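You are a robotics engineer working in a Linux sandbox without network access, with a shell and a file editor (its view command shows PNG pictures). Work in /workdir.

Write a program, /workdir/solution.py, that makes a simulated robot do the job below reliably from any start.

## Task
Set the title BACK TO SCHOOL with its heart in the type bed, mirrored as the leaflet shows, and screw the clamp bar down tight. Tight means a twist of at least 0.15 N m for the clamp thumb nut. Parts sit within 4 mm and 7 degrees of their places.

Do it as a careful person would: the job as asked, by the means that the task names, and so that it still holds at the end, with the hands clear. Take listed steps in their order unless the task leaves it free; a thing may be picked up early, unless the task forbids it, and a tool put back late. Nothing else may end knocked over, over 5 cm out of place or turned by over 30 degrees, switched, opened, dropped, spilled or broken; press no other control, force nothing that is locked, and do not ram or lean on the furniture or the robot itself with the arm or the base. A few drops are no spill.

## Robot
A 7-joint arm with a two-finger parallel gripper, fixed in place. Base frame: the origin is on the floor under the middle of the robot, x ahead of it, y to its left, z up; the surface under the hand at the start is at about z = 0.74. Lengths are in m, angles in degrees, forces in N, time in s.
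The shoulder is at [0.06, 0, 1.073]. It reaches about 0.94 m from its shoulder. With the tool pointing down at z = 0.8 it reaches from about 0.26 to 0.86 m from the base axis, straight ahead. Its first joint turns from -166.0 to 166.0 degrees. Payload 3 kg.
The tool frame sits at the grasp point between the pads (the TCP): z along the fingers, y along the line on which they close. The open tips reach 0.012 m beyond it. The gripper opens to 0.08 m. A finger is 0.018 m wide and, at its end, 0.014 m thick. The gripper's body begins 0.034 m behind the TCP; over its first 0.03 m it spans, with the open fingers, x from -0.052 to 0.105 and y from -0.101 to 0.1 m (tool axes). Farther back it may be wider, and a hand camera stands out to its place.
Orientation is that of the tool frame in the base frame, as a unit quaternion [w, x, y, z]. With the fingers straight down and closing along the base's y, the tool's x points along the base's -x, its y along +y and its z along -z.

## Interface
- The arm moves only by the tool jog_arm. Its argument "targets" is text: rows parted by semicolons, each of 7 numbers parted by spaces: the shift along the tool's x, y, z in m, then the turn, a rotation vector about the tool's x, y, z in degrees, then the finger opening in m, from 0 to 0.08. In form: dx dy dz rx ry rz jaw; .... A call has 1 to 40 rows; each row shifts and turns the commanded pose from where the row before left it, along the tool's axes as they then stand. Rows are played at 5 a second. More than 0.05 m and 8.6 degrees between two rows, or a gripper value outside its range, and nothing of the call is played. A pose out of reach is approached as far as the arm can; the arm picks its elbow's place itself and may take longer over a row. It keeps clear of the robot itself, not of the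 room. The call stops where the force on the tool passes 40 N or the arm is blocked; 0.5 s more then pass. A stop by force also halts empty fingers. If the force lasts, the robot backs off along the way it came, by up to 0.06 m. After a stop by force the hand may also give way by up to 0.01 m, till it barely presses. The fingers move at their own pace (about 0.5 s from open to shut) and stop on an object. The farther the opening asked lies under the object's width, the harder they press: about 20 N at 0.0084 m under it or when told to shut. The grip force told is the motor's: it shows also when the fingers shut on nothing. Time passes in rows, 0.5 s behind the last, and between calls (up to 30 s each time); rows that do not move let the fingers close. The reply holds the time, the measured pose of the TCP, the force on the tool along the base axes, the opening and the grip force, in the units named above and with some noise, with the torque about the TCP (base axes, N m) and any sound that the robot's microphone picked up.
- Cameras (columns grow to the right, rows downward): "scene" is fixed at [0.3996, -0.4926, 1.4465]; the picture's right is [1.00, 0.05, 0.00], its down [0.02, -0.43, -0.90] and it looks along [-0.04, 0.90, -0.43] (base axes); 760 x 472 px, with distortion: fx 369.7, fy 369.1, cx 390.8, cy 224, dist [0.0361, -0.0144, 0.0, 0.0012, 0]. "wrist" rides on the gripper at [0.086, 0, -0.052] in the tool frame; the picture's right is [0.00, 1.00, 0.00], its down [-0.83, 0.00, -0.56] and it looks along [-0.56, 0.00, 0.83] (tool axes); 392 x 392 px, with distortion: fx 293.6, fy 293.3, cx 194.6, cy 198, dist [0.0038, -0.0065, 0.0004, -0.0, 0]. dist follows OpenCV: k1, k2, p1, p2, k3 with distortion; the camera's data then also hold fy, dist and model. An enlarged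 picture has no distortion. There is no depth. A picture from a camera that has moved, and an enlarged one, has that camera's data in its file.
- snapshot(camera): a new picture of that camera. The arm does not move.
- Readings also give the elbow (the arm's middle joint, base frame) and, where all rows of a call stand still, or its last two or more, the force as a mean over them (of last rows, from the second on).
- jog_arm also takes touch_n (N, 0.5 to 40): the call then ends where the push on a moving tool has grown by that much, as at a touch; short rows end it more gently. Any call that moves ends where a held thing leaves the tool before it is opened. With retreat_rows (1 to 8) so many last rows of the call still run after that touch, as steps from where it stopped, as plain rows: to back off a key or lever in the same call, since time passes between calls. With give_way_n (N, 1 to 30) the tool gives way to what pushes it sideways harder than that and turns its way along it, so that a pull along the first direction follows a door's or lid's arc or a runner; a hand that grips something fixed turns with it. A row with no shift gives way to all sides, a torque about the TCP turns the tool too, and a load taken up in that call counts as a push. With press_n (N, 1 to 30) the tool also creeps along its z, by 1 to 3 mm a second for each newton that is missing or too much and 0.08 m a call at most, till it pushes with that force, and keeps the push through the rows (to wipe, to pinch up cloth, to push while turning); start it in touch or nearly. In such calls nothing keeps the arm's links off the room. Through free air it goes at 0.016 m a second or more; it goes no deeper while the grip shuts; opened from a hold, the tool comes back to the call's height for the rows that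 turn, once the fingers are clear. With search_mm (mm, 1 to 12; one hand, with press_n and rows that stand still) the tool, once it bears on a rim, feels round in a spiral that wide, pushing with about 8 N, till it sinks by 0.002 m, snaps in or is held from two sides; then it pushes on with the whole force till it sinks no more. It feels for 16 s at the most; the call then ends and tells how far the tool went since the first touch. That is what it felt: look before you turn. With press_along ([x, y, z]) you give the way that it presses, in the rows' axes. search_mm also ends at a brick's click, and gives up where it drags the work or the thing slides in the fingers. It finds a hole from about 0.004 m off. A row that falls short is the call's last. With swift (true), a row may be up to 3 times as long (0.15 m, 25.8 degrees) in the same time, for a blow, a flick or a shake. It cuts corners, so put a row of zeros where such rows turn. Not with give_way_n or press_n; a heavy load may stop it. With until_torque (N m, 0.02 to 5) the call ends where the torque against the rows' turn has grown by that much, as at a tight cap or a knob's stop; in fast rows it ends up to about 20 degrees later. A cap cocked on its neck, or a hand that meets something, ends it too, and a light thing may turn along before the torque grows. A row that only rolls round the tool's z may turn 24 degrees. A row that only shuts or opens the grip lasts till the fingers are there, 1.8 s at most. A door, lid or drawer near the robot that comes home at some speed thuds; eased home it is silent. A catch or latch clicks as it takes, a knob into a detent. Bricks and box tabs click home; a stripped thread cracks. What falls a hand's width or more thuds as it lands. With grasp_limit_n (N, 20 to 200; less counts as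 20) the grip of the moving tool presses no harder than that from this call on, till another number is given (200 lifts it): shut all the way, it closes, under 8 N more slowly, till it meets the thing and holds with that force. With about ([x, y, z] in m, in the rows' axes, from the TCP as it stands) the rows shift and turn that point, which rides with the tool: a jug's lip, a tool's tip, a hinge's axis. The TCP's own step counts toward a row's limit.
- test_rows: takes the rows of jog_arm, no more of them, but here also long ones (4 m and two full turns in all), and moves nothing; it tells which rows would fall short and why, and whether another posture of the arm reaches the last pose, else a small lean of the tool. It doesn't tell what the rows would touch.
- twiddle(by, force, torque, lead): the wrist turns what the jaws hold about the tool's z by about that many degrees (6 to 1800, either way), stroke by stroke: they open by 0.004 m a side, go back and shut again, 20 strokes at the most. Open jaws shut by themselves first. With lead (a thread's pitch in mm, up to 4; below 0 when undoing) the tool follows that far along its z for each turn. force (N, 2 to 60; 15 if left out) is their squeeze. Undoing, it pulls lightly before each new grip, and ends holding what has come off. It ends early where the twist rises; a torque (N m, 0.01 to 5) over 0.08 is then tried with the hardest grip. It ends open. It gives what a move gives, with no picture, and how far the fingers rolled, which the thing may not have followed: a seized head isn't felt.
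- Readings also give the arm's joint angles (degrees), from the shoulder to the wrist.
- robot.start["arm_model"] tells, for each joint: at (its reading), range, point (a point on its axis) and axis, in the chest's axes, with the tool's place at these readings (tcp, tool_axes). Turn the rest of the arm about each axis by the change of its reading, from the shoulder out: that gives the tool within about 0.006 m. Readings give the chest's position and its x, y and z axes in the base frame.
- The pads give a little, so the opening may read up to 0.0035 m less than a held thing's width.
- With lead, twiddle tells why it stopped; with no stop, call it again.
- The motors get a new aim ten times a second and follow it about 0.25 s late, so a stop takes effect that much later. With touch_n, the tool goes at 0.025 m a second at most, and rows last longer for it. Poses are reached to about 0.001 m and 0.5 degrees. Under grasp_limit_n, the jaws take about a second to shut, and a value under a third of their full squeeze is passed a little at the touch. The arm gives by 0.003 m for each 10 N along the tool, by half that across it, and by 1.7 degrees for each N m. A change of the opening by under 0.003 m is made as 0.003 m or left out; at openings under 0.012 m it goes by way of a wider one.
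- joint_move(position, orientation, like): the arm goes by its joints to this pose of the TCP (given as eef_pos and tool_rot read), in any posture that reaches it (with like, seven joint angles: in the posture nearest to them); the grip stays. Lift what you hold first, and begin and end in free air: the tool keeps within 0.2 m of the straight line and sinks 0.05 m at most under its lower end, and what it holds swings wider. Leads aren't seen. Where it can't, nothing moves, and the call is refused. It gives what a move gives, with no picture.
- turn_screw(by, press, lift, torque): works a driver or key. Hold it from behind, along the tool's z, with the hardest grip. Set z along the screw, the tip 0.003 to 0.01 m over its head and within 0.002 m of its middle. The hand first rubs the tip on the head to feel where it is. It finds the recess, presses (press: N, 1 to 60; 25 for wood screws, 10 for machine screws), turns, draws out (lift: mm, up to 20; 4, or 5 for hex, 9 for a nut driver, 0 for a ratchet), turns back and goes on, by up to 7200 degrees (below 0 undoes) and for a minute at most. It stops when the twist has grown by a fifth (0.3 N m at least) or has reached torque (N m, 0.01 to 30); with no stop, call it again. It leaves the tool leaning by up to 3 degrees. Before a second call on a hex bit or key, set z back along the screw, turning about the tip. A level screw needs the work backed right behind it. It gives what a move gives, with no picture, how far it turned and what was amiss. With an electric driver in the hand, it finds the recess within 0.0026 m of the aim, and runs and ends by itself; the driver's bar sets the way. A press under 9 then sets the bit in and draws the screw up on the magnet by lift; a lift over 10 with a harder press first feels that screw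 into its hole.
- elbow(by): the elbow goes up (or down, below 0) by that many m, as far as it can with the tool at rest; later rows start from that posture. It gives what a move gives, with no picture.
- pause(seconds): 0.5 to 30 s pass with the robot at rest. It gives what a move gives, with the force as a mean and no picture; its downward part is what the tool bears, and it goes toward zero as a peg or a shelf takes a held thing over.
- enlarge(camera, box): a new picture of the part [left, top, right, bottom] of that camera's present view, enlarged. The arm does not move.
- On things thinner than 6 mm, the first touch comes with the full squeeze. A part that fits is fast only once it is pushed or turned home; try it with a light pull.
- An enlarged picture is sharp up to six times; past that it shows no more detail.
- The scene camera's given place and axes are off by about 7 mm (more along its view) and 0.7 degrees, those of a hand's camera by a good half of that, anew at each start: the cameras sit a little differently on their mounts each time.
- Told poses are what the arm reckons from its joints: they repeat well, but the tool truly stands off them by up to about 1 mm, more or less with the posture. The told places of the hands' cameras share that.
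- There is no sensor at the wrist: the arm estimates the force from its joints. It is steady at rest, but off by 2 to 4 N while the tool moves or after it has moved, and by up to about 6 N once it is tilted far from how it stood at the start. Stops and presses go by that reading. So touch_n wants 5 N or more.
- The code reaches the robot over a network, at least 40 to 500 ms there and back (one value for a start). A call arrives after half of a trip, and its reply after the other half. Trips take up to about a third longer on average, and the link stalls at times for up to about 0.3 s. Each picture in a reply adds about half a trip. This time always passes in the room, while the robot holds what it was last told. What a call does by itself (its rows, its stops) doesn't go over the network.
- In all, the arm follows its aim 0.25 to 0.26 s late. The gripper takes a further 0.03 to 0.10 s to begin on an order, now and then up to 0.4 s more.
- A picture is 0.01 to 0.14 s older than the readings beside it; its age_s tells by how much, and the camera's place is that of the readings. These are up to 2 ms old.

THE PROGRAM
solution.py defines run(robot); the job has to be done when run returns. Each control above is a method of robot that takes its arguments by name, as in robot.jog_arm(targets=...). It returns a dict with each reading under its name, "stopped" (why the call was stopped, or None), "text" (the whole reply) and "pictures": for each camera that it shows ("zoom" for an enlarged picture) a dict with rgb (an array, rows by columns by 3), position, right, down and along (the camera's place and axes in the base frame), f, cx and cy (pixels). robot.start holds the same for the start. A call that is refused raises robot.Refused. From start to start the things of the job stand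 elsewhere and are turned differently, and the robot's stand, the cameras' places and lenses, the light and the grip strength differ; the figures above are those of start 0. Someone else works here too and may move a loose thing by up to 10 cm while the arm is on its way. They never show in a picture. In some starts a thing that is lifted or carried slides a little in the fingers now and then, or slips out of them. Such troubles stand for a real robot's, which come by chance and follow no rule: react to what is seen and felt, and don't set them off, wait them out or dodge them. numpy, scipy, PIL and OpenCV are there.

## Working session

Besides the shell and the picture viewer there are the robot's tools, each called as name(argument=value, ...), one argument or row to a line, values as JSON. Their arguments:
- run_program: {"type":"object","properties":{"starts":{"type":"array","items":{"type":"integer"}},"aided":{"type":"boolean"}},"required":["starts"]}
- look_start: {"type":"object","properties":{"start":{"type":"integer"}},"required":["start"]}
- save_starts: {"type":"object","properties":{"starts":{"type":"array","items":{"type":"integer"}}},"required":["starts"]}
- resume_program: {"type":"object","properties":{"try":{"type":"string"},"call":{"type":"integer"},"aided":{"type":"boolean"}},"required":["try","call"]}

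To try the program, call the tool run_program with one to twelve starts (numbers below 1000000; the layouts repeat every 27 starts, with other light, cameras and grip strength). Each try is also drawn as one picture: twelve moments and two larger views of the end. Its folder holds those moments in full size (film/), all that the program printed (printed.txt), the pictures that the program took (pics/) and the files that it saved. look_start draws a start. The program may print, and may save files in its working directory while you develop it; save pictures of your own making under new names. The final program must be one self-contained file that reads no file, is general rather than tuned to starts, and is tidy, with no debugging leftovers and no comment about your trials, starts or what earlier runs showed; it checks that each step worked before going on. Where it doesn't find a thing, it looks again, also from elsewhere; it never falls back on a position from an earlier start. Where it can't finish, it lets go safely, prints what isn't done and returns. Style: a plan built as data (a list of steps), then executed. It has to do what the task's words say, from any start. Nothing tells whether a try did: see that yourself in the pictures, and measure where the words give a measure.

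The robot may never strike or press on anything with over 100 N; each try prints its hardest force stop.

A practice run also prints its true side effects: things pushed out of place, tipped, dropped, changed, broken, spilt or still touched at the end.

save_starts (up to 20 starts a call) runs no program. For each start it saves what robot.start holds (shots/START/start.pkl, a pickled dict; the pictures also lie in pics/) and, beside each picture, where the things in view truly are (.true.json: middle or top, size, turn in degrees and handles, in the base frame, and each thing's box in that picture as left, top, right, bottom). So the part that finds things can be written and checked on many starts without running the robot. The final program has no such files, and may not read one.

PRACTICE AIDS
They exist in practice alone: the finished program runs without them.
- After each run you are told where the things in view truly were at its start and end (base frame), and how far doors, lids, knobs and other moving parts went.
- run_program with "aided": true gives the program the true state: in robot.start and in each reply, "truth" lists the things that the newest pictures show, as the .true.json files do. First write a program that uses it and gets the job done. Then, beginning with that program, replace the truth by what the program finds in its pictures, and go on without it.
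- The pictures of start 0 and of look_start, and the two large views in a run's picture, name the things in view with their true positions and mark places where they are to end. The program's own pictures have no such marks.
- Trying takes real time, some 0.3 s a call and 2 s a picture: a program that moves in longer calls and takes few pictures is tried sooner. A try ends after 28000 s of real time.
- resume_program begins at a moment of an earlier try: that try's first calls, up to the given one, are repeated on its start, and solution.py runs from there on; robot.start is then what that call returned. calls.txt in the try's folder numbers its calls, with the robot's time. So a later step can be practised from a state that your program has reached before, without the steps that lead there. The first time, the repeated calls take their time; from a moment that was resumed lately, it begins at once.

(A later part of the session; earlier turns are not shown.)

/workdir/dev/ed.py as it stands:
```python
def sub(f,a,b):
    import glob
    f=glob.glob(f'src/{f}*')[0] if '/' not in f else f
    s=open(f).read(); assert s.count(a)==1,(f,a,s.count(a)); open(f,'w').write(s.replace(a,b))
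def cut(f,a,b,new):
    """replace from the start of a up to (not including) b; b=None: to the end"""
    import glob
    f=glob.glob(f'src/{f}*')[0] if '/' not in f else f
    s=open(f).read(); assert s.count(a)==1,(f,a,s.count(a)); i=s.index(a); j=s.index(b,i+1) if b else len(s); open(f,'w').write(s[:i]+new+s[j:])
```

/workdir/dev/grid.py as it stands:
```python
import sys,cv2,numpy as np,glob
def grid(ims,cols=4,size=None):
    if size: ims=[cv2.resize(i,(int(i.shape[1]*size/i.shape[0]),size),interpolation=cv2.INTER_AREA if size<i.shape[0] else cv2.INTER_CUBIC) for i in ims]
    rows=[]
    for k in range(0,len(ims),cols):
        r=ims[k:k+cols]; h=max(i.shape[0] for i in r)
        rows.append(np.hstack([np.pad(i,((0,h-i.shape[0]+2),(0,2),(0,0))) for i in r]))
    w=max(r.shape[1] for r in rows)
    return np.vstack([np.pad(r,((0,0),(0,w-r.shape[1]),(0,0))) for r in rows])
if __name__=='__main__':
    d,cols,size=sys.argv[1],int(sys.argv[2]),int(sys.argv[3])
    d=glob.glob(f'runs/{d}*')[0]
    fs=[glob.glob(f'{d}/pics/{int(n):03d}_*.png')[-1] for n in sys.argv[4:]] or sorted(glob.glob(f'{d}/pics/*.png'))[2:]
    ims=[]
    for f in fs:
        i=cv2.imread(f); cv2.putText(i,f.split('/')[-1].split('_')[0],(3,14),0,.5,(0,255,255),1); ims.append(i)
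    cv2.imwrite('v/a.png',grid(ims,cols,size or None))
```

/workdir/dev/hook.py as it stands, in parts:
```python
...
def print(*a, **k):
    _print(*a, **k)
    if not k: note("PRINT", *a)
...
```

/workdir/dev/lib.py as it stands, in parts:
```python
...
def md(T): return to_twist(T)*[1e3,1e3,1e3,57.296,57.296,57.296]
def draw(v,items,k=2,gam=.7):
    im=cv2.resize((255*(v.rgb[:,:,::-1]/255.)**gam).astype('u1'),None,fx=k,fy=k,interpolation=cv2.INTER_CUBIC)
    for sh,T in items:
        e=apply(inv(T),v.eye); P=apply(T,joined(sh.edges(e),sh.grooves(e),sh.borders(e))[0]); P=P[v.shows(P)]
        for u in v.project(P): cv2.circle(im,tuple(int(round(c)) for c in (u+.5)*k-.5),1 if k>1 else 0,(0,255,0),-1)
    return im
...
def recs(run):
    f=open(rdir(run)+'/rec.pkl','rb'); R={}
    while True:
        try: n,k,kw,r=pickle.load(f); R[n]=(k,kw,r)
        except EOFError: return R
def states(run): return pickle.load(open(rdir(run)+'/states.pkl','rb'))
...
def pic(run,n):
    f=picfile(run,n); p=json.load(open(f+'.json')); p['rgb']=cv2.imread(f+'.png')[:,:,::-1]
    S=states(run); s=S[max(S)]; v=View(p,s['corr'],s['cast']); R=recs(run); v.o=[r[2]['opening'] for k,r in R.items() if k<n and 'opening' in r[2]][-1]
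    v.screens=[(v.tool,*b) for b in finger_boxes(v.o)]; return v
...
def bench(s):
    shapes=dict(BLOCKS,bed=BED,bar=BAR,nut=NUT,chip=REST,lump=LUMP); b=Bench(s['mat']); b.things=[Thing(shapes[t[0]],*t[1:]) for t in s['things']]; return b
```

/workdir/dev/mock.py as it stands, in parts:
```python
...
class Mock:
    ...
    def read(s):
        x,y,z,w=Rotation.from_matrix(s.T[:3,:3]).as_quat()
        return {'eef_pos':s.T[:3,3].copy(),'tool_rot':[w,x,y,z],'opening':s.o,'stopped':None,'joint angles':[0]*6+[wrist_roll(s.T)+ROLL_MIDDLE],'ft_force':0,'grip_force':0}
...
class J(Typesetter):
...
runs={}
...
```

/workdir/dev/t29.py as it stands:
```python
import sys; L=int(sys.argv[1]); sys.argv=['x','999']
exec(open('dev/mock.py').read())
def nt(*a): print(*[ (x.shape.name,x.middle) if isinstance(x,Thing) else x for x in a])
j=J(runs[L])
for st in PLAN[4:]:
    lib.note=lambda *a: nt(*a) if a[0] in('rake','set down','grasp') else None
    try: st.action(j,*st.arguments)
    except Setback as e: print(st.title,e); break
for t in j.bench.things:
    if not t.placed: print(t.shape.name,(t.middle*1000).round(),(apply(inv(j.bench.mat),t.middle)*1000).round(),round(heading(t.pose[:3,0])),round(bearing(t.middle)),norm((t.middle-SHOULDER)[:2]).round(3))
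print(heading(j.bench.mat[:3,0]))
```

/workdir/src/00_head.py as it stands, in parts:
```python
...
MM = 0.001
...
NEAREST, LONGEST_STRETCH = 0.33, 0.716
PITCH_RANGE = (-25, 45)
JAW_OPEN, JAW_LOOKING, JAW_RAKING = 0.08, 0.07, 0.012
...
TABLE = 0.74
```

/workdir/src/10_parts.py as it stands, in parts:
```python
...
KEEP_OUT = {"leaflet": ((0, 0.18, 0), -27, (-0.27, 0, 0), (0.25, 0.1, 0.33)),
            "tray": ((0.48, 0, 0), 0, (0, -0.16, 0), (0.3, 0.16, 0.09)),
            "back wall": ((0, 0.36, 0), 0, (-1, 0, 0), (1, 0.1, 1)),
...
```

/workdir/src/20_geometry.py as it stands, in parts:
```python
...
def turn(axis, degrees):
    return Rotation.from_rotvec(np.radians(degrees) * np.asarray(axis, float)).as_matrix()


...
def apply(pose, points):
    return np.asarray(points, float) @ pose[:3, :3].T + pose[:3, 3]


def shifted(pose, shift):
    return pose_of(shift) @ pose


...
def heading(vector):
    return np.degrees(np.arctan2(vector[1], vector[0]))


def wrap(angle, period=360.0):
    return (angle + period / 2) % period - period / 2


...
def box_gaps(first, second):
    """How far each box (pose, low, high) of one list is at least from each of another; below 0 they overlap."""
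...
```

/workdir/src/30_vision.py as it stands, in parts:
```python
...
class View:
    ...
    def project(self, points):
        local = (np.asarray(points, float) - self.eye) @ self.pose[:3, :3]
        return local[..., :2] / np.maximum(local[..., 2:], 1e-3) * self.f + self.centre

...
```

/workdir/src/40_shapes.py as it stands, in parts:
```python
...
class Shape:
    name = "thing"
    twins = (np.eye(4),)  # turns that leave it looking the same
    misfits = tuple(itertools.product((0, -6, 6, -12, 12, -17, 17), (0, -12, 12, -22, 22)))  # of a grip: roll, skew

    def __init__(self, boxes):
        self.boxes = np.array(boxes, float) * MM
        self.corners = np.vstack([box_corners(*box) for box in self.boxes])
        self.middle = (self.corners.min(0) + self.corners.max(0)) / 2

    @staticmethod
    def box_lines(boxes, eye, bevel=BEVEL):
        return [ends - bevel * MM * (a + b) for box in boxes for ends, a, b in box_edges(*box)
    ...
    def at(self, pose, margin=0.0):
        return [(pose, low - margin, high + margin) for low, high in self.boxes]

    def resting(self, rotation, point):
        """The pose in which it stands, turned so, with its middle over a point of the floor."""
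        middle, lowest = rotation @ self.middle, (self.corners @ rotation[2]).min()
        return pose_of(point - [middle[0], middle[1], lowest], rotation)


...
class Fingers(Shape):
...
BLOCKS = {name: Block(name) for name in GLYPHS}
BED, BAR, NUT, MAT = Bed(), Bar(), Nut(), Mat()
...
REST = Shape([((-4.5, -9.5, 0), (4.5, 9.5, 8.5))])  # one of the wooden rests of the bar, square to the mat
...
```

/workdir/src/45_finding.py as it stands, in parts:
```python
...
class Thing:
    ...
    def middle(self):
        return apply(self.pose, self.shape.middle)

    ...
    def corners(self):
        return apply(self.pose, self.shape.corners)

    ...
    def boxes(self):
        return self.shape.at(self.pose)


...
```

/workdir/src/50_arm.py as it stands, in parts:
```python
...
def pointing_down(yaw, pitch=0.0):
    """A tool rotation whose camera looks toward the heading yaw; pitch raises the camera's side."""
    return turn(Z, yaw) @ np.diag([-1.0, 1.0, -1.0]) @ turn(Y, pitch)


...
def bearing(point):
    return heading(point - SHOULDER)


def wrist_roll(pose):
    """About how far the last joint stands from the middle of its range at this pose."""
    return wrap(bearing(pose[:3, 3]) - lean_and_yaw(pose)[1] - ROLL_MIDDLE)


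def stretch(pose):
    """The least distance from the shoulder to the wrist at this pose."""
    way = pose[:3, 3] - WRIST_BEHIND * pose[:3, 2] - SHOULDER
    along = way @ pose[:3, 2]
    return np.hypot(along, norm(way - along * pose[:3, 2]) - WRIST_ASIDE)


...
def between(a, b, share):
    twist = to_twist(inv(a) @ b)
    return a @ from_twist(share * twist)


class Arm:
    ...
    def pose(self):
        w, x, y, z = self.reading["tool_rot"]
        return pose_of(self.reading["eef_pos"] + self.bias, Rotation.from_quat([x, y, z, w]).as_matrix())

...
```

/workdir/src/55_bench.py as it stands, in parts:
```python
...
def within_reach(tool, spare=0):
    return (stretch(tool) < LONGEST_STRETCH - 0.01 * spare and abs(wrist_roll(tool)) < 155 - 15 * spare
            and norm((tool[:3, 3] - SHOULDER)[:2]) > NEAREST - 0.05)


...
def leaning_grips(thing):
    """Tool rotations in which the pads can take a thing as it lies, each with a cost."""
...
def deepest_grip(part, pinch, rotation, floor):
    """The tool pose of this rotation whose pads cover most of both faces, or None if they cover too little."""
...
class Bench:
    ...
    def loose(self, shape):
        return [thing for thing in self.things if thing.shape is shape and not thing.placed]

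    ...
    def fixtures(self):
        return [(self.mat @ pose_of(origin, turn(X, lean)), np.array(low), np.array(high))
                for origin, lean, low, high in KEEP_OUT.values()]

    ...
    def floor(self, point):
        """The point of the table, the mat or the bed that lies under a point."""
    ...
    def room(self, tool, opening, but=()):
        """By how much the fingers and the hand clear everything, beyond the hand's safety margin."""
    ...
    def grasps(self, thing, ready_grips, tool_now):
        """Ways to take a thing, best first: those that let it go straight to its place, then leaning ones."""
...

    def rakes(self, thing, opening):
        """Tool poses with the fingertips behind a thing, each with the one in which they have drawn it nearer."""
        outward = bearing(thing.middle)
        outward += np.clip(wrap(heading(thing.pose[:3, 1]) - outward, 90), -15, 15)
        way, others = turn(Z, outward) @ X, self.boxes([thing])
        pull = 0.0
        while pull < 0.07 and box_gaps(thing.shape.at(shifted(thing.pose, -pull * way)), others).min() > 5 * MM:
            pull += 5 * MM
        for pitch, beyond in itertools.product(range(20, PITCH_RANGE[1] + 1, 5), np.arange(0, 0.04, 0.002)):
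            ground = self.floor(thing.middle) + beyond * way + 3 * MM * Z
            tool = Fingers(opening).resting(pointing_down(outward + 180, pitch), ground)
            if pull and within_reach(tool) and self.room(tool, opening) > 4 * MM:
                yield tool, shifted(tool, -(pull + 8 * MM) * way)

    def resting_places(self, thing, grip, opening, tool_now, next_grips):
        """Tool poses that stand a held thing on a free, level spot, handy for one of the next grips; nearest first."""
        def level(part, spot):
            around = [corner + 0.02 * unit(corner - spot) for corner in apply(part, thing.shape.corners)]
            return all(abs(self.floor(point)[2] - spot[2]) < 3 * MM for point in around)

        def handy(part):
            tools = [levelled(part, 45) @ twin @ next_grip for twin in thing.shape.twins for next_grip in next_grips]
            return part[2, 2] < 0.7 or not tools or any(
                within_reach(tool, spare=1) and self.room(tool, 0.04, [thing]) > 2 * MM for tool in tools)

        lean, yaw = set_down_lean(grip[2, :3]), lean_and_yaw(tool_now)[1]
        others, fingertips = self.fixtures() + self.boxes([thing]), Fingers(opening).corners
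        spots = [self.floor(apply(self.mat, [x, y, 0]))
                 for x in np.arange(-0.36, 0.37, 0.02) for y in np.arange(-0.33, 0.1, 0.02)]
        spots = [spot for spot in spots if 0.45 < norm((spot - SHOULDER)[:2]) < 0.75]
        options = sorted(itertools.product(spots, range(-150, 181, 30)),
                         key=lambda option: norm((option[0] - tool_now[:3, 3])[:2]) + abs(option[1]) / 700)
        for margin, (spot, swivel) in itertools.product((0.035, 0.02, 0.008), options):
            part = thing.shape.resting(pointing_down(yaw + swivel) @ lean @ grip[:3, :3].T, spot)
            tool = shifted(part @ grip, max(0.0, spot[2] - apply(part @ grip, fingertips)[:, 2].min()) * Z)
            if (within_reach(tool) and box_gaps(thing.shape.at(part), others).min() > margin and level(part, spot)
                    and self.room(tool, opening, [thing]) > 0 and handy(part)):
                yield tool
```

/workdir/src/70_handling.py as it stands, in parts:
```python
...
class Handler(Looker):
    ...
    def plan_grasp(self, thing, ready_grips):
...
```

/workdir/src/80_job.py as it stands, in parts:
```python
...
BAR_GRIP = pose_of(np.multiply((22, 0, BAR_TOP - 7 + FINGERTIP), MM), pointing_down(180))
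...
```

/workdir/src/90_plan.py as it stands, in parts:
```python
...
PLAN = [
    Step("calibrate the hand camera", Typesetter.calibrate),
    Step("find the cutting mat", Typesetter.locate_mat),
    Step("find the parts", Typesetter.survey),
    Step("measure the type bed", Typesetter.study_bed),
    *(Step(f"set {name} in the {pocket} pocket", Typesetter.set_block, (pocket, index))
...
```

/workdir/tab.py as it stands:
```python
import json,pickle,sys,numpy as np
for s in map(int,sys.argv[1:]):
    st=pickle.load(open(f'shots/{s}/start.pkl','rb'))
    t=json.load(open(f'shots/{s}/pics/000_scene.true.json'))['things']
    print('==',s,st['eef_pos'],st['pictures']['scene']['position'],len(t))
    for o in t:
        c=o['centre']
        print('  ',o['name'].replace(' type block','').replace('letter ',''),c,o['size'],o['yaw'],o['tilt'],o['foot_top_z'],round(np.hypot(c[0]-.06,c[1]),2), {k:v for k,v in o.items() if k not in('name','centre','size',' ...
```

View /workdir/v/a.png

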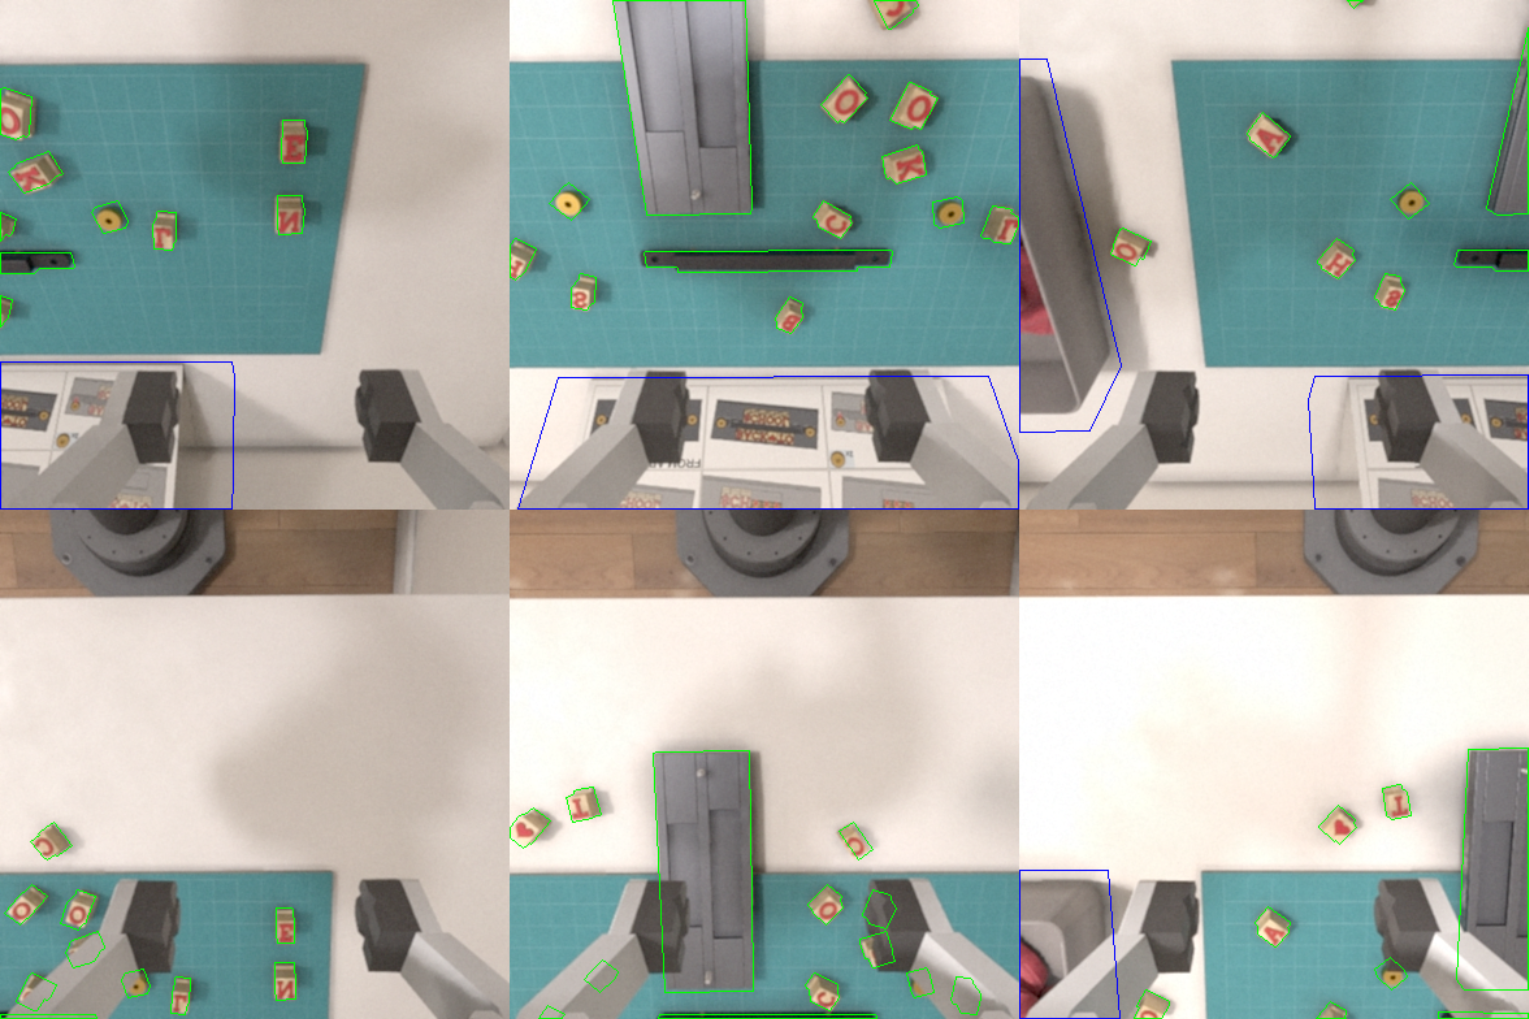

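```bash
cd /workdir && sed -i 's/^import sys; L=int/import sys; LL=int/; s/j=J(runs\[L\])/j=J(runs[LL])/; s/lib.note=/note=/' dev/t29.py && python3 dev/t29.py 15; grep identify runs/025_start150/notes.txt | head -20
```

```text
set O in the short pocket there is no room or reach to take the O
E [264. 732. 759.] [-328. -104.   19.] -45 74 0.76
N [310. 779. 757.] [-329.  -38.   17.] -44 72 0.818
O [882. 264. 752.] [439.  -0.  12.] 15 18 0.863
nut [664. 416. 751.] [177. -46.  11.] 90 35 0.733
nut [427. 668. 752.] [-168.  -35.   12.] -30 61 0.762
L [402. 711. 757.] [-216.  -22.   17.] -51 64 0.789
bed [498. 413. 759.] [  62. -165.   19.] 46 43 0.602
bar [580. 584. 755.] [-1. 14. 15.] -44 48 0.782
-44.91073057309458
#15 identify E@[264.3 731.7 758.7] yaw -45.4 tilt 1.1 m 0.88
#16 identify C@[366.4 499.  754.7] yaw 170.1 tilt 1.8 m 0.84
#17 identify N@[310.5 779.  757.2] yaw -44.4 tilt 2.3 m 0.88
#21 identify O@[434.1 524.4 759.6] yaw 92.8 tilt 0.8 m 0.89
#22 identify T@[532.6 278.7 751.9] yaw -34.6 tilt 0.6 m 0.85
#26 identify heart@[589.9 254.6 753.3] yaw 93.4 tilt 0.7 m 0.87
#27 identify A@[713.3 285.1 757.6] yaw -172.7 tilt 0.5 m 0.88
#31 identify O@[881.4 263.6 751.7] yaw 15.5 tilt 1.0 m 0.86
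#32 identify H@[748.4 411.1 759.1] yaw -80.0 tilt 0.5 m 0.88
#33 identify S@[734.9 478.7 758.1] yaw -59.2 tilt 1.0 m 0.88
#34 identify nut@[663.8 415.9 751.3] yaw 90.0 tilt 0.3 m 0.88
#38 identify O@[399.5 566.3 761.6] yaw 113.9 tilt 0.7 m 0.90
#39 identify K@[430.7 600.2 759.4] yaw -116.3 tilt 0.4 m 0.88
#40 identify B@[608.5 646.5 758. ] yaw 106.0 tilt 0.3 m 0.88
#41 identify C@[506.2 595.9 758.8] yaw 15.0 tilt 0.6 m 0.88
#42 identify nut@[427.4 667.7 751.5] yaw -30.0 tilt 0.3 m 0.88
#46 identify L@[401.5 710.7 757.5] yaw -50.7 tilt 0.8 m 0.85
```

```bash
cd /workdir && sed -i 's/^    note=/    lib.note=/' dev/t29.py && python3 dev/t29.py 15 | tail -16; cat > dev/t30.py <<'E'
from lib import *
ims=[]
for run in ('025_start150','025_start139','025_start138','025_start146','025_start145','024_start130'):
    S=states(run); R=recs(run); b=bench(S[3])
    wide=[n for n,r in R.items() if r[0]=='enlarge' and r[1]['box'][2]-r[1]['box'][0]==392 and S[2]['call']<n<=S[3]['call']]
    V=[pic(run,n) for n in wide]
    v=min(V,key=lambda v:norm(apply(inv(b.mat),v.eye)[:2]-[.3,0]))
    print(apply(inv(b.mat),v.eye))
    k=3; im=draw(v,[],k)
    for x,z,c in ((.48,0,(255,0,0)),(.49,0,(0,255,0)),(.50,0,(0,0,255)),(.48,.08,(255,0,0)),(.49,.08,(0,255,0)),(.50,.08,(0,0,255))):
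        for u in v.project(apply(b.mat,[(x,y,z) for y in np.arange(-.16,.161,.02)])): cv2.circle(im,tuple(int(round(q)) for q in (u+.5)*k-.5),2,c,-1)
    ims.append(im[100:1100,:330])
cv2.imwrite('v/a.png',np.hstack(ims))
E
python3 dev/t30.py
```

```text
grasp False [ 0.   -0.74 19.97] [-0.09 -0.   -1.  ] 0.032000000000000126 0.7046826644227929
set down [718.79 354.69 765.97] [-0.09  0.   -1.  ]
grasp True [-0.8  0.  20. ] [-0. -0. -1.] 0.036000000000000004 0.6686808108156687
grasp True [-0.8  0.  20. ] [-0. -0. -1.] 0.036000000000000004 0.6686808108156687
grasp True [-1.3  0.  20. ] [ 0. -0. -1.] 0.036 0.5795759188588316
grasp True [-1.3  0.  20. ] [ 0. -0. -1.] 0.036 0.5795759188588316
set O in the short pocket there is no room or reach to take the O
E [264. 732. 759.] [-328. -104.   19.] -45 74 0.76
N [310. 779. 757.] [-329.  -38.   17.] -44 72 0.818
O [882. 264. 752.] [439.  -0.  12.] 15 18 0.863
nut [664. 416. 751.] [177. -46.  11.] 90 35 0.733
nut [427. 668. 752.] [-168.  -35.   12.] -30 61 0.762
L [402. 711. 757.] [-216.  -22.   17.] -51 64 0.789
bed [498. 413. 759.] [  62. -165.   19.] 46 43 0.602
bar [580. 584. 755.] [-1. 14. 15.] -44 48 0.782
-44.91073057309458
[ 0.3  -0.16  0.34]
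[ 0.31 -0.12  0.36]
[ 0.3  -0.11  0.36]
[ 0.3  -0.16  0.34]
[ 0.3  -0.11  0.35]
[ 0.3  -0.11  0.36]
```

View /workdir/v/a.png

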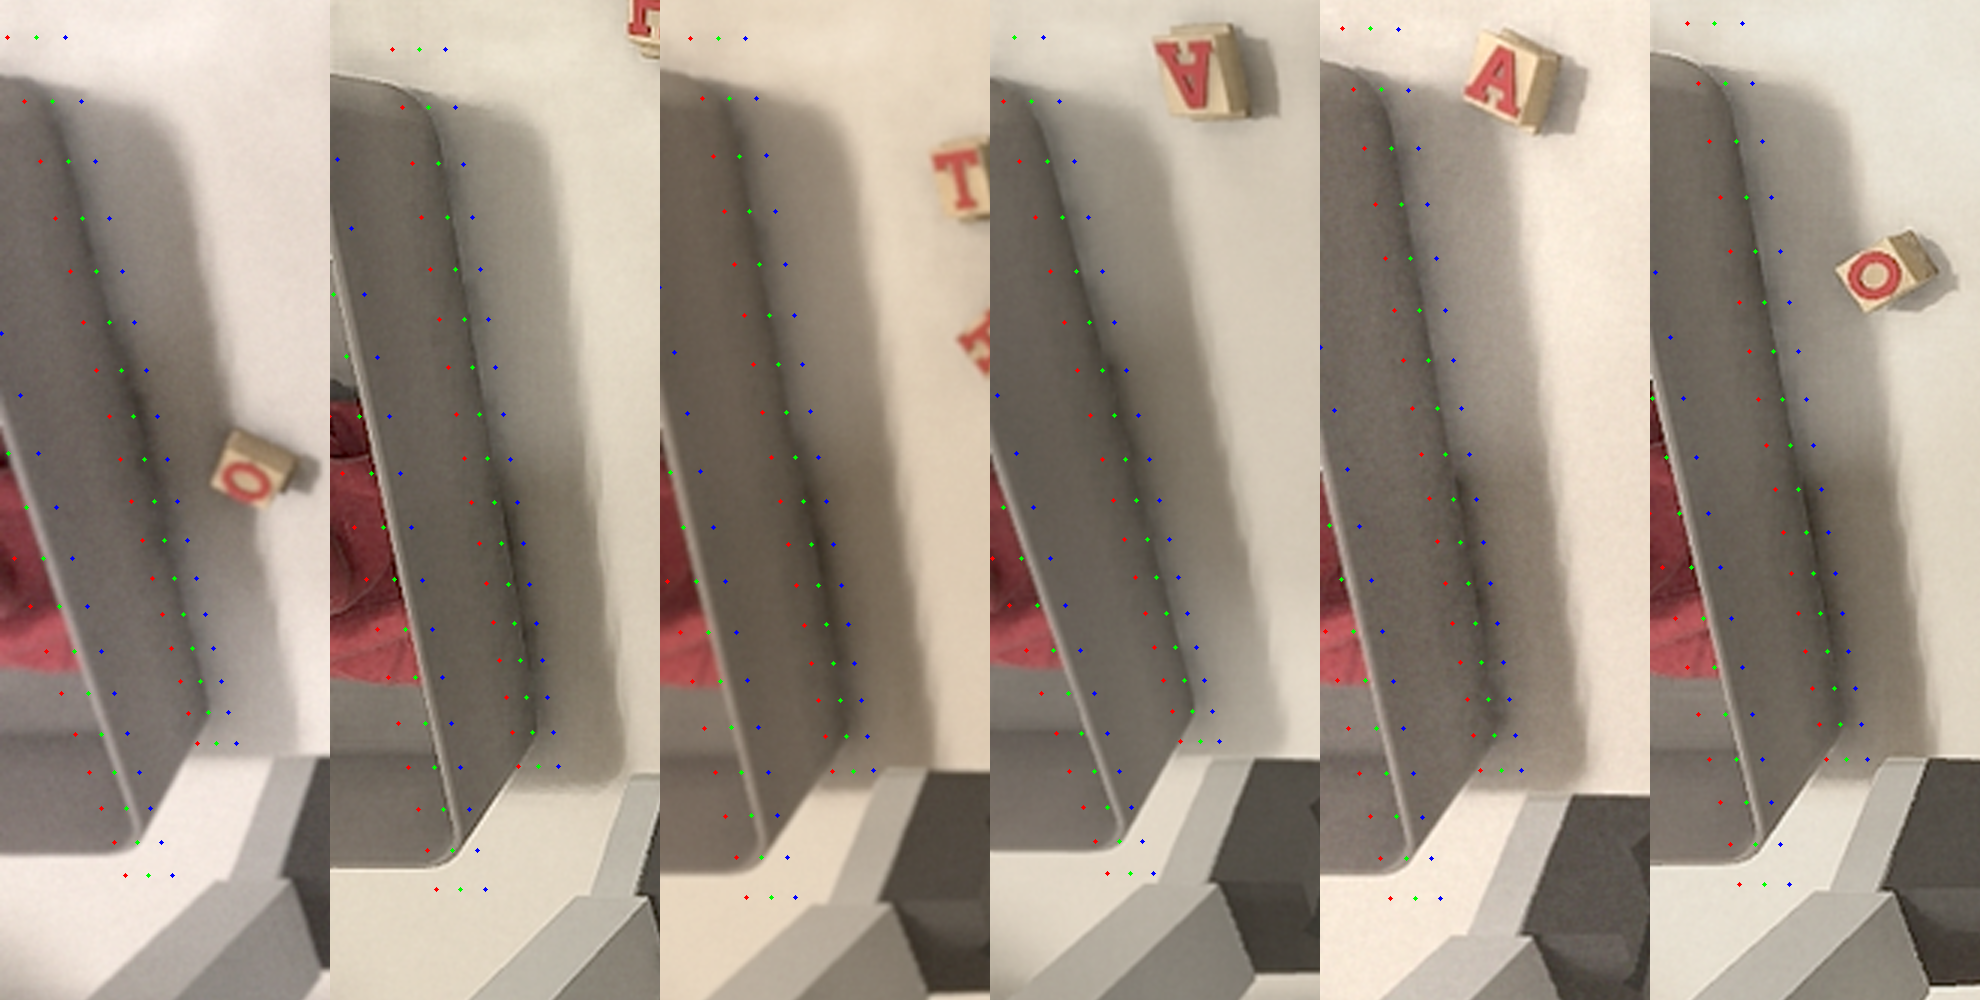

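```bash
cd /workdir && cat > /tmp/e2.py <<'E'
exec(open('dev/ed.py').read())
sub('10','''"tray": ((0.48, 0, 0), 0, (0, -0.16, 0), (0.3, 0.16, 0.09)),''','''"tray": ((0.486, 0, 0), 0, (0, -0.155, 0), (0.3, 0.155, 0.083)),''')
cut('55','    def rakes(self','    def resting_places','''    def rakes(self, thing, opening):
        """Tool poses with the fingertips behind a thing, each with the one in which they have drawn it nearer."""
        def gaps(shift):
            return box_gaps(thing.shape.at(shifted(thing.pose, shift)), others).min(0)

        ground, fingers = self.floor(thing.middle), Fingers(opening)
        others = self.boxes([thing]) + self.fixtures() + (MAT.at(self.mat) if ground[2] == TABLE else [])
        outward = bearing(thing.middle)
        outward += np.clip(wrap(heading(thing.pose[:3, 1]) - outward, 90), -15, 15)
        kept = np.minimum(gaps(0 * X) - MM, 5 * MM)
        for aside, swivel in sorted(itertools.product((0, 20, -20), (0, 25, -25, 90, -90)), key=norm):
            way, pull = turn(Z, outward + aside) @ X, 0.0
            while pull < 0.07 and (gaps(-(pull + 5 * MM) * way) > kept).all():
                pull += 5 * MM
            for pitch, beyond in itertools.product(range(20, PITCH_RANGE[1] + 1, 5), np.arange(0, 0.05, 0.002)):
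                rotation = pointing_down(outward + aside + 180, pitch) @ turn(Z, swivel)
                tool = fingers.resting(rotation, ground + beyond * way + 3 * MM * Z)
                end = shifted(tool, -(pull + 8 * MM) * way)
                if (pull and within_reach(tool) and self.room(tool, opening) > 4 * MM
                        and all(self.room(between(tool, end, k / 4), opening, [thing]) > 0 for k in range(1, 5))):
                    yield tool, end

''')
E
python3 /tmp/e2.py; python3 dev/t29.py 15 | tail -18;  python3 dev/t29.py 0 | tail -14; python3 dev/t29.py 2 | tail -12; python3 dev/t29.py 17 | tail -12
```

```text
grasp True [-2.05 -0.   20.  ] [ 0.  0. -1.] 0.036000000000000004 0.662248509778916
grasp False [ 0.   -0.74 19.97] [-0.09 -0.   -1.  ] 0.032000000000000126 0.7046826644227929
grasp False [ 0.   -0.74 19.97] [-0.09 -0.   -1.  ] 0.032000000000000126 0.7046826644227929
set down [718.79 354.69 765.97] [-0.09  0.   -1.  ]
grasp True [-0.8  0.  20. ] [-0. -0. -1.] 0.036000000000000004 0.6686808108156687
grasp True [-0.8  0.  20. ] [-0. -0. -1.] 0.036000000000000004 0.6686808108156687
grasp True [-1.3  0.  20. ] [ 0. -0. -1.] 0.036 0.5795759188588316
grasp True [-1.3  0.  20. ] [ 0. -0. -1.] 0.036 0.5795759188588316
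set O in the short pocket there is no room or reach to take the O
E [264. 732. 759.] [-328. -104.   19.] -45 74 0.76
N [310. 779. 757.] [-329.  -38.   17.] -44 72 0.818
O [882. 264. 752.] [439.  -0.  12.] 15 18 0.863
nut [664. 416. 751.] [177. -46.  11.] 90 35 0.733
nut [427. 668. 752.] [-168.  -35.   12.] -30 61 0.762
L [402. 711. 757.] [-216.  -22.   17.] -51 64 0.789
bed [498. 413. 759.] [  62. -165.   19.] 46 43 0.602
bar [580. 584. 755.] [-1. 14. 15.] -44 48 0.782
-44.91073057309458
grasp True [-1.3 -0.  20. ] [ 0.   -0.01 -1.  ] 0.036000000000000115 0.570248049166117
grasp True [-1.3 -0.  20. ] [ 0.   -0.01 -1.  ] 0.036000000000000115 0.570248049166117
grasp True [-2.8  0.  20. ] [ 0.01 -0.01 -1.  ] 0.03600000000000005 0.6991673182472307
grasp True [-2.8  0.  20. ] [ 0.01 -0.01 -1.  ] 0.03600000000000005 0.6991673182472307
rake [691.49 603.1  763.89] [ 0.5   0.   -0.87] [-41.57   0.   -24.    -0.    -0.     0.  ] 0.7150368001445738
lay the clamp bar on there is no room or reach to take the bar
thing [331. 196. 744.] [  97. -437.    4.] 0 36 0.334
E [266. 732. 757.] [-329. -104.   17.] -44 74 0.76
N [312. 777. 759.] [-328.  -40.   19.] -45 72 0.817
nut [461. 668. 753.] [-145.  -11.   13.] 30 59 0.779
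nut [543. 625. 748.] [-57.  16.   8.] -30 52 0.79
bed [531. 512. 761.] [ 14. -72.  21.] 141 47 0.696
bar [651. 561. 751.] [65. 48. 11.] -44 43 0.815
-44.977884593287264
grasp True [ 0.   0.  14.5] [ 0.01  0.   -1.  ] 0.034 0.6063194701683297
rake [773.36  93.79 763.35] [ 0.34  0.   -0.94] [-77.99   0.   -28.39  -0.     0.    -0.  ] 0.5847861570837002
rake [699.36  93.71 763.35] [ 0.34  0.   -0.94] [-40.41   0.   -14.71  -0.     0.    -0.  ] 0.5141855127742554
rake [679.37  93.68 763.35] [ 0.34  0.   -0.94] [-12.22   0.    -4.45  -0.     0.    -0.  ] 0.4952681319761051
start the left nut there is no room or reach to take the nut
N [620. 383. 756.] [-331.  -39.   16.] -89 34 0.679
E [555. 382. 756.] [-330. -104.   16.] -89 38 0.626
thing [214. 320. 744.] [-269. -445.    4.] 0 64 0.355
thing [215. 382. 744.] [-331. -444.    4.] 0 68 0.412
nut [640.  94. 745.] [-41. -20.   5.] -90 9 0.587
bed [576.  52. 761.] [  0. -83.  21.] -90 6 0.518
-89.93848192920062
K [597. 229. 758.] [-277.  -64.   18.] -106 23 0.584
O [510. 268. 759.] [-316. -151.   19.] -29 31 0.524
C [622. 188. 757.] [-236.  -39.   17.] 121 18 0.592
L [630. 144. 760.] [-193.  -30.   20.] 68 14 0.588
nut [774.  38. 753.] [-87. 113.  13.] 0 3 0.715
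H [ 561. -211.  757.] [ 163. -100.   17.] 82 -23 0.544
nut [769. -33. 745.] [-16. 108.   5.] -149 -3 0.71
C [ 654. -242.  756.] [193.  -6.  16.] -172 -22 0.642
T [ 651. -389.  756.] [340. -10.  16.] -80 -33 0.707
bed [575. -50. 761.] [  1. -85.  21.] -90 -6 0.518
bar [689. -83. 755.] [34. 29. 15.] 104 -7 0.635
-90.01408563569616
```

```bash
cd /workdir && python3 tab.py 0 | tail -3; grep -E "rake|bar@|grasp|=====" runs/022_start0/notes.txt | tail -24 | cut -c1-200; cat > dev/t31.py <<'E'
import sys; sys.argv=['x','999']
exec(open('dev/mock.py').read())
P=[]
for L,s in runs.items():
    b=bench(s)
    for t in b.loose(REST):
        p=apply(inv(b.mat),t.middle)
        if abs(p[1])<.16: P.append(p*1000)
print(np.array(P).round())
j=J(runs[15]); b=j.bench; t=max(b.loose(BLOCKS['O']),key=lambda t:t.middle[0])
n=0; best=[]
for cost,part,pinch,rot in leaning_grips(t):
    tool=deepest_grip(part,pinch,rot,t.corners[:,2].min())
    if tool is None: continue
    if stretch(tool)<LONGEST_STRETCH+.01: best.append((b.room(tool,pinch.width+.008,[t]),stretch(tool),wrist_roll(tool),cost,*tool[2,:3],pinch.width))
print(np.array(sorted(best,reverse=True)[:12])*[1000,1000,1,1,1,1,1,1000])
f=Fingers(JAW_RAKING); g=b.floor(t.middle); out=bearing(t.middle)
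for aside in (-40,-20,0,20,40):
  for sw in (0,25,-25,50,-50,90,-90):
    way=turn(Z,out+aside)@X; r=[]
    for pitch,beyond in itertools.product(range(20,46,5),np.arange(0,.05,.002)):
        tool=f.resting(pointing_down(out+aside+180,pitch)@turn(Z,sw),g+beyond*way+3*MM*Z)
        if within_reach(tool): r.append((b.room(tool,JAW_RAKING)*1000,pitch,beyond))
    print(aside,sw,np.array(max(r,default=0)))
E
python3 dev/t31.py
```

```text
   l [0.583, 0.58, 0.758] [0.016, 0.03, 0.023] -122.0 0 [0.746, 0.769] 0.78 
   black clamp bar [0.678, 0.588, 0.752] [0.24, 0.016, 0.013] 136.0 0 [0.746, 0.759] 0.85 
   clamp thumb nut [0.542, 0.622, 0.751] [0.022, 0.022, 0.011] 139.0 0 [0.746, 0.757] 0.79 
#458 ===== 18 lay the clamp bar on robot 0s real 551s
#461 examine bar@[678.6 588.2 752. ] yaw -43.3 tilt 0.4 m 0.84 [ 0.89 -0.39  1.43 -2.86  0.23  0.27]
#462 rake [694.95 605.63 763.99] [ 0.57  0.   -0.82] [-36.04   0.   -25.24  -0.     0.     0.  ] 0.7125
#473 examine bar@[678.  587.8 738.5] yaw -41.0 tilt 11.3 m 0.53 [ -0.21   1.03 -13.85  11.28   0.65   2.29]
#476 steel bar [0.81, 0.61, 0.59] bar@[655.3 564.1 751.3] yaw 136.8 tilt 7.8 m 0.81
#477 grasp True [22.  0. 18.] [ 0.01  0.14 -0.99] 0.0196 0.7116
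#479 examine bar@[656.1 563.8 753.5] yaw 136.7 tilt 5.4 m 0.87 [-0.74  0.14 -0.69  2.46 -0.24 -0.04]
#480 grasp False [21.66 -0.44 14.89] [ 0.09  0.15 -0.99] 0.02862 0.7151
#491 grasp True [22.  0. 18.] [ 0.  0. -1.] 0.028 0.5011
#493 examine bar@[494.1 383.  746.1] yaw -42.6 tilt 0.4 m 0.85 [ 0.4  -0.1  -0.44  0.14 -0.32  0.36]
#494 grasp True [22.  0. 18.] [ 0.  0. -1.] 0.028 0.5009
#520 ===== 19 start the right nut robot 803s real 640s
#525 grasp True [ 0.  -0.  14.5] [-0. -0. -1.] 0.034 0.7078
#541 grasp True [ 0.   0.  14.5] [-0.01 -0.   -1.  ] 0.034 0.6983
#545 grasp True [ 0.   0.  14.5] [ 0. -0. -1.] 0.034 0.6993
#561 ===== 20 tighten the right nut robot 870s real 706s
#595 ===== 21 start the left nut robot 1018s real 868s
#596 grasp True [ 0.   0.  14.5] [-0. -0. -1.] 0.034 0.628
#600 grasp True [ 0.   0.  14.5] [-0. -0. -1.] 0.034 0.6274
#622 ===== 22 tighten the left nut robot 1059s real 913s
#656 ===== 23 inspect the work robot 1199s real 1084s
#742 ===== 24 None robot 1283s real 1183s
[[-70.  10.  10.]
 [-69.  11.  10.]
 [ 70.  11.  10.]
 [-69.  10.  10.]
 [-69.  11.  10.]]
[[ 17.81 720.7  -58.92   6.58   0.61  -0.29  -0.73  19.  ]
 [ 17.81 720.7  -58.92   6.58   0.61  -0.29  -0.73  19.  ]
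 [ 11.42 719.07 -59.71   6.46   0.55  -0.29  -0.78  19.  ]
 [ 11.42 719.07 -59.71   6.46   0.55  -0.29  -0.78  19.  ]
 [ 10.84 725.72 128.33   4.83  -0.33   0.29  -0.9   19.  ]
 [ 10.84 725.72 128.33   4.83  -0.33   0.29  -0.9   19.  ]
 [ 10.45 718.28 118.8    6.21  -0.4    0.29  -0.87  19.  ]
 [ 10.45 718.28 118.8    6.21  -0.4    0.29  -0.87  19.  ]
 [  6.27 719.31 118.1    6.08  -0.33   0.29  -0.9   19.  ]
 [  6.27 719.31 118.1    6.08  -0.33   0.29  -0.9   19.  ]
 [  5.33 718.2  -60.43   6.33   0.48  -0.29  -0.83  19.  ]
 [  5.33 718.2  -60.43   6.33   0.48  -0.29  -0.83  19.  ]]
-40 0 [-7.76 45.    0.  ]
-40 25 [-9.74 45.    0.  ]
-40 -25 [-23.5  40.    0. ]
-40 50 [-1061.1    40.      0. ]
-40 -50 [-1634.4    40.      0. ]
-40 90 [-2300.03    40.       0.  ]
-40 -90 0
-20 0 [-26.02  45.     0.  ]
-20 25 [-9.17 45.    0.01]
-20 -25 [-29.33  40.     0.  ]
-20 50 [-15.51  30.     0.  ]
-20 -50 0
-20 90 [-674.26   30.      0.  ]
-20 -90 [-674.26   30.      0.  ]
0 0 [-47.22  45.     0.  ]
0 25 [-32.27  40.     0.  ]
0 -25 0
0 50 [-15.14  30.     0.  ]
0 -50 0
0 90 [-674.26   30.      0.  ]
0 -90 [-674.26   30.      0.  ]
20 0 [-50.44  30.     0.  ]
20 25 [-53.04  40.     0.  ]
20 -25 0
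20 50 [-29.17  30.     0.  ]
20 -50 0
20 90 [-74.26  30.     0.  ]
20 -90 [-74.26  30.     0.  ]
40 0 0
40 25 [-70.04  40.     0.  ]
40 -25 0
40 50 [-1034.4    40.      0. ]
40 -50 [-1034.41    40.       0.  ]
40 90 [-1700.03    40.       0.  ]
40 -90 [-1700.03    40.       0.  ]
```

```bash
cd /workdir && cat > /tmp/e3.py <<'E'
exec(open('dev/ed.py').read())
sub('55','itertools.product((0, 20, -20), (0, 25, -25, 90, -90))','itertools.product(range(-60, 61, 12), (0, 15, -15))')
sub('40','''    misfits = tuple(itertools.product((0, -6, 6, -12, 12, -17, 17), (0, -12, 12, -22, 22)))  # of a grip: roll, skew
''','''    # By how much the pads may be out of square with its faces (roll, skew) and still take it.
    misfits = tuple(itertools.product((0, -6, 6, -12, 12, -17, 17, -20, 20), (0, -12, 12, -22, 22, -27, 27)))
''')
E
python3 /tmp/e3.py; time python3 dev/t29.py 15 | tail -18 | head -12; cat > dev/t31.py <<'E'
import sys; sys.argv=['x','999']
exec(open('dev/mock.py').read())
j=J(runs[15]); b=j.bench; t=max(b.loose(BLOCKS['O']),key=lambda t:t.middle[0])
t0=time.time()
for g in itertools.islice(b.grasps(t,[],j.arm.pose),6): print(g.tool[2,:3],stretch(g.tool),g.opening,g.pinch.width,md(inv(g.part)@g.tool),wrap(heading(g.tool[:3,1])-heading(g.part[:3,0]),180),time.time()-t0)
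t0=time.time()
for a,e in itertools.islice(b.rakes(t,JAW_RAKING),3): print(apply(inv(b.mat),a[:3,3])*1000,apply(inv(b.mat),e[:3,3])*1000,a[2,:3],stretch(a),time.time()-t0)
print(time.time()-t0)
j=J(runs[0]); b=j.bench; t=b.loose(BAR)[0]; b.things=[x for x in b.things if not isinstance(x.shape,Block)]
t.pose=shifted(t.pose,np.array([.651,.561,.751])-t.middle); print(t.pose)
best=[]
for cost,part,pinch,rot in leaning_grips(t):
    tool=deepest_grip(part,pinch,rot,t.corners[:,2].min())
    if tool is None: continue
    if stretch(tool)<LONGEST_STRETCH+.01: best.append((stretch(tool),b.room(tool,pinch.width+.008,[t]),wrist_roll(tool),cost,*tool[2,:3],pinch.width))
print(np.array(sorted(best)[:12])*[1000,1000,1,1,1,1,1,1000])
print(len(list(itertools.islice(b.grasps(t,[(0,BAR_GRIP)],j.arm.pose),6))), j.plan_grasp(t,[(0,BAR_GRIP)])[0] is None)
E
python3 dev/t31.py
```

```text
grasp True [-1.3  0.  20. ] [ 0. -0. -1.] 0.036 0.5795759188588316
grasp False [-1.44 -4.6  22.53] [-0.4   0.29 -0.87] 0.03843761774529076 0.7148304436273358
grasp False [-1.44 -4.6  22.53] [-0.4   0.29 -0.87] 0.03843761774529076 0.7148304436273358
set down [750.6  266.68 768.76] [-0.36  0.   -0.93]
grasp True [-1.3  0.  20. ] [ 0. -0. -1.] 0.036 0.6574316122557035
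grasp True [-1.3  0.  20. ] [ 0. -0. -1.] 0.036 0.6574316122557035
grasp True [-2.8 -0.  20. ] [ 0. -0. -1.] 0.036000000000000004 0.7088993524073889
grasp True [-2.8 -0.  20. ] [ 0. -0. -1.] 0.036000000000000004 0.7088993524073889
grasp True [22.  0. 18.] [ 0.02  0.   -1.  ] 0.028000000000000226 0.7016582127008174
grasp True [22.  0. 18.] [ 0.02  0.   -1.  ] 0.028000000000000226 0.7016582127008174
grasp True [ 0.   0.  14.5] [ 0. -0. -1.] 0.033999999999999996 0.6536191914427782
grasp True [ 0.   0.  14.5] [ 0. -0. -1.] 0.033999999999999996 0.6536191914427782
[ 0.48 -0.29 -0.83] 0.7138010912702578 0.03843761774529083 0.019 [ -1.25  -4.9   22.43 141.94 -94.99  52.31] 27.0 2.0000252723693848
[ 0.48 -0.29 -0.83] 0.7138010912702578 0.03843761774529083 0.019 [   1.25    4.9    22.43  -81.17 -121.28   -1.83] 27.0 2.0026278495788574
[ 0.55 -0.29 -0.78] 0.7138386842940028 0.03843761774529076 0.019 [ -0.63  -6.25  22.63 137.52 -93.45  57.62] 27.0 2.041215658187866
[ 0.55 -0.29 -0.78] 0.7138386842940028 0.03843761774529076 0.019 [   0.63    6.25   22.63  -79.64 -117.2    -5.28] 27.0 2.0435657501220703
[ 0.61 -0.29 -0.73] 0.7140182006762518 0.03843761774529082 0.019 [ -0.96  -5.62  22.66 132.99 -91.79  62.67] 27.0 2.087282180786133
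[ 0.61 -0.29 -0.73] 0.7140182006762518 0.03843761774529083 0.019 [   0.96    5.62   22.66  -78.05 -113.09   -8.61] 27.0 2.0896849632263184
0.4675168991088867
[[ 0.72  0.69 -0.03  0.65]
 [-0.69  0.72 -0.03  0.56]
 [ 0.    0.04  1.    0.74]
 [ 0.    0.    0.    1.  ]]
[[691.14 -26.29 -55.23   4.     0.34  -0.2   -0.92  16.  ]
 [691.14 -26.29 124.77   4.    -0.34   0.2   -0.92  16.  ]
 [691.2  -30.   -53.82   3.     0.34  -0.2   -0.92  16.  ]
 [691.2  -30.   -53.82   3.     0.34  -0.2   -0.92  16.  ]
 [691.2  -30.   126.18   3.    -0.34   0.2   -0.92  16.  ]
 [691.2  -30.   126.18   3.    -0.34   0.2   -0.92  16.  ]
 [691.62 -52.49 -54.35   2.88   0.25  -0.2   -0.95  16.  ]
 [691.62 -52.49 -54.35   2.88   0.25  -0.2   -0.95  16.  ]
 [691.62 -52.49 125.65   2.88  -0.25   0.2   -0.95  16.  ]
 [691.62 -52.49 125.65   2.88  -0.25   0.2   -0.95  16.  ]
 [691.78 -33.71 127.59   4.    -0.34   0.2   -0.92  16.  ]
 [691.78 -33.71 -52.41   4.     0.34  -0.2   -0.92  16.  ]]
6 False
real	0m8.828s
user	0m8.962s
sys	0m0.047s
```

```bash
cd /workdir && cat > dev/t31.py <<'E'
import sys; sys.argv=['x','999']
exec(open('dev/mock.py').read())
j=J(runs[0]); b=j.bench
for st in PLAN[4:]:
    try: st.action(j,*st.arguments)
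    except Setback as e: print(st.title,e); break
t=b.loose(BAR)[0]; print(t.pose,t.corners[:,2].min())
best=[]
for cost,part,pinch,rot in leaning_grips(t):
    tool=deepest_grip(part,pinch,rot,t.corners[:,2].min())
    if tool is None: continue
    if stretch(tool)<LONGEST_STRETCH: best.append((b.room(tool,pinch.width+.008,[t]),stretch(tool),wrist_roll(tool),cost,*tool[2,:4]))
print(np.array(sorted(best)[::-1][:12:2])*[1000,1000,1,1,1,1,1,1000])
E
python3 dev/t31.py
```

```text
lay the clamp bar on there is no room or reach to take the bar
[[ 0.72  0.69 -0.03  0.65]
 [-0.69  0.72 -0.03  0.56]
 [ 0.    0.04  1.    0.74]
 [ 0.    0.    0.    1.  ]] 0.743556199451126
[[ -7.43 698.07 130.65   2.5    0.     0.2   -0.98 761.44]
 [ -7.43 699.49 -57.58   3.5    0.    -0.2   -0.98 761.44]
 [ -9.23 698.31 -41.05   3.5    0.    -0.2   -0.98 761.44]
 [-11.13 697.24 -39.64   2.5    0.    -0.2   -0.98 761.4 ]
 [-11.13 697.24 140.36   2.5    0.     0.2   -0.98 761.4 ]
 [-11.13 696.77 132.05   1.5    0.     0.2   -0.98 761.4 ]]
```

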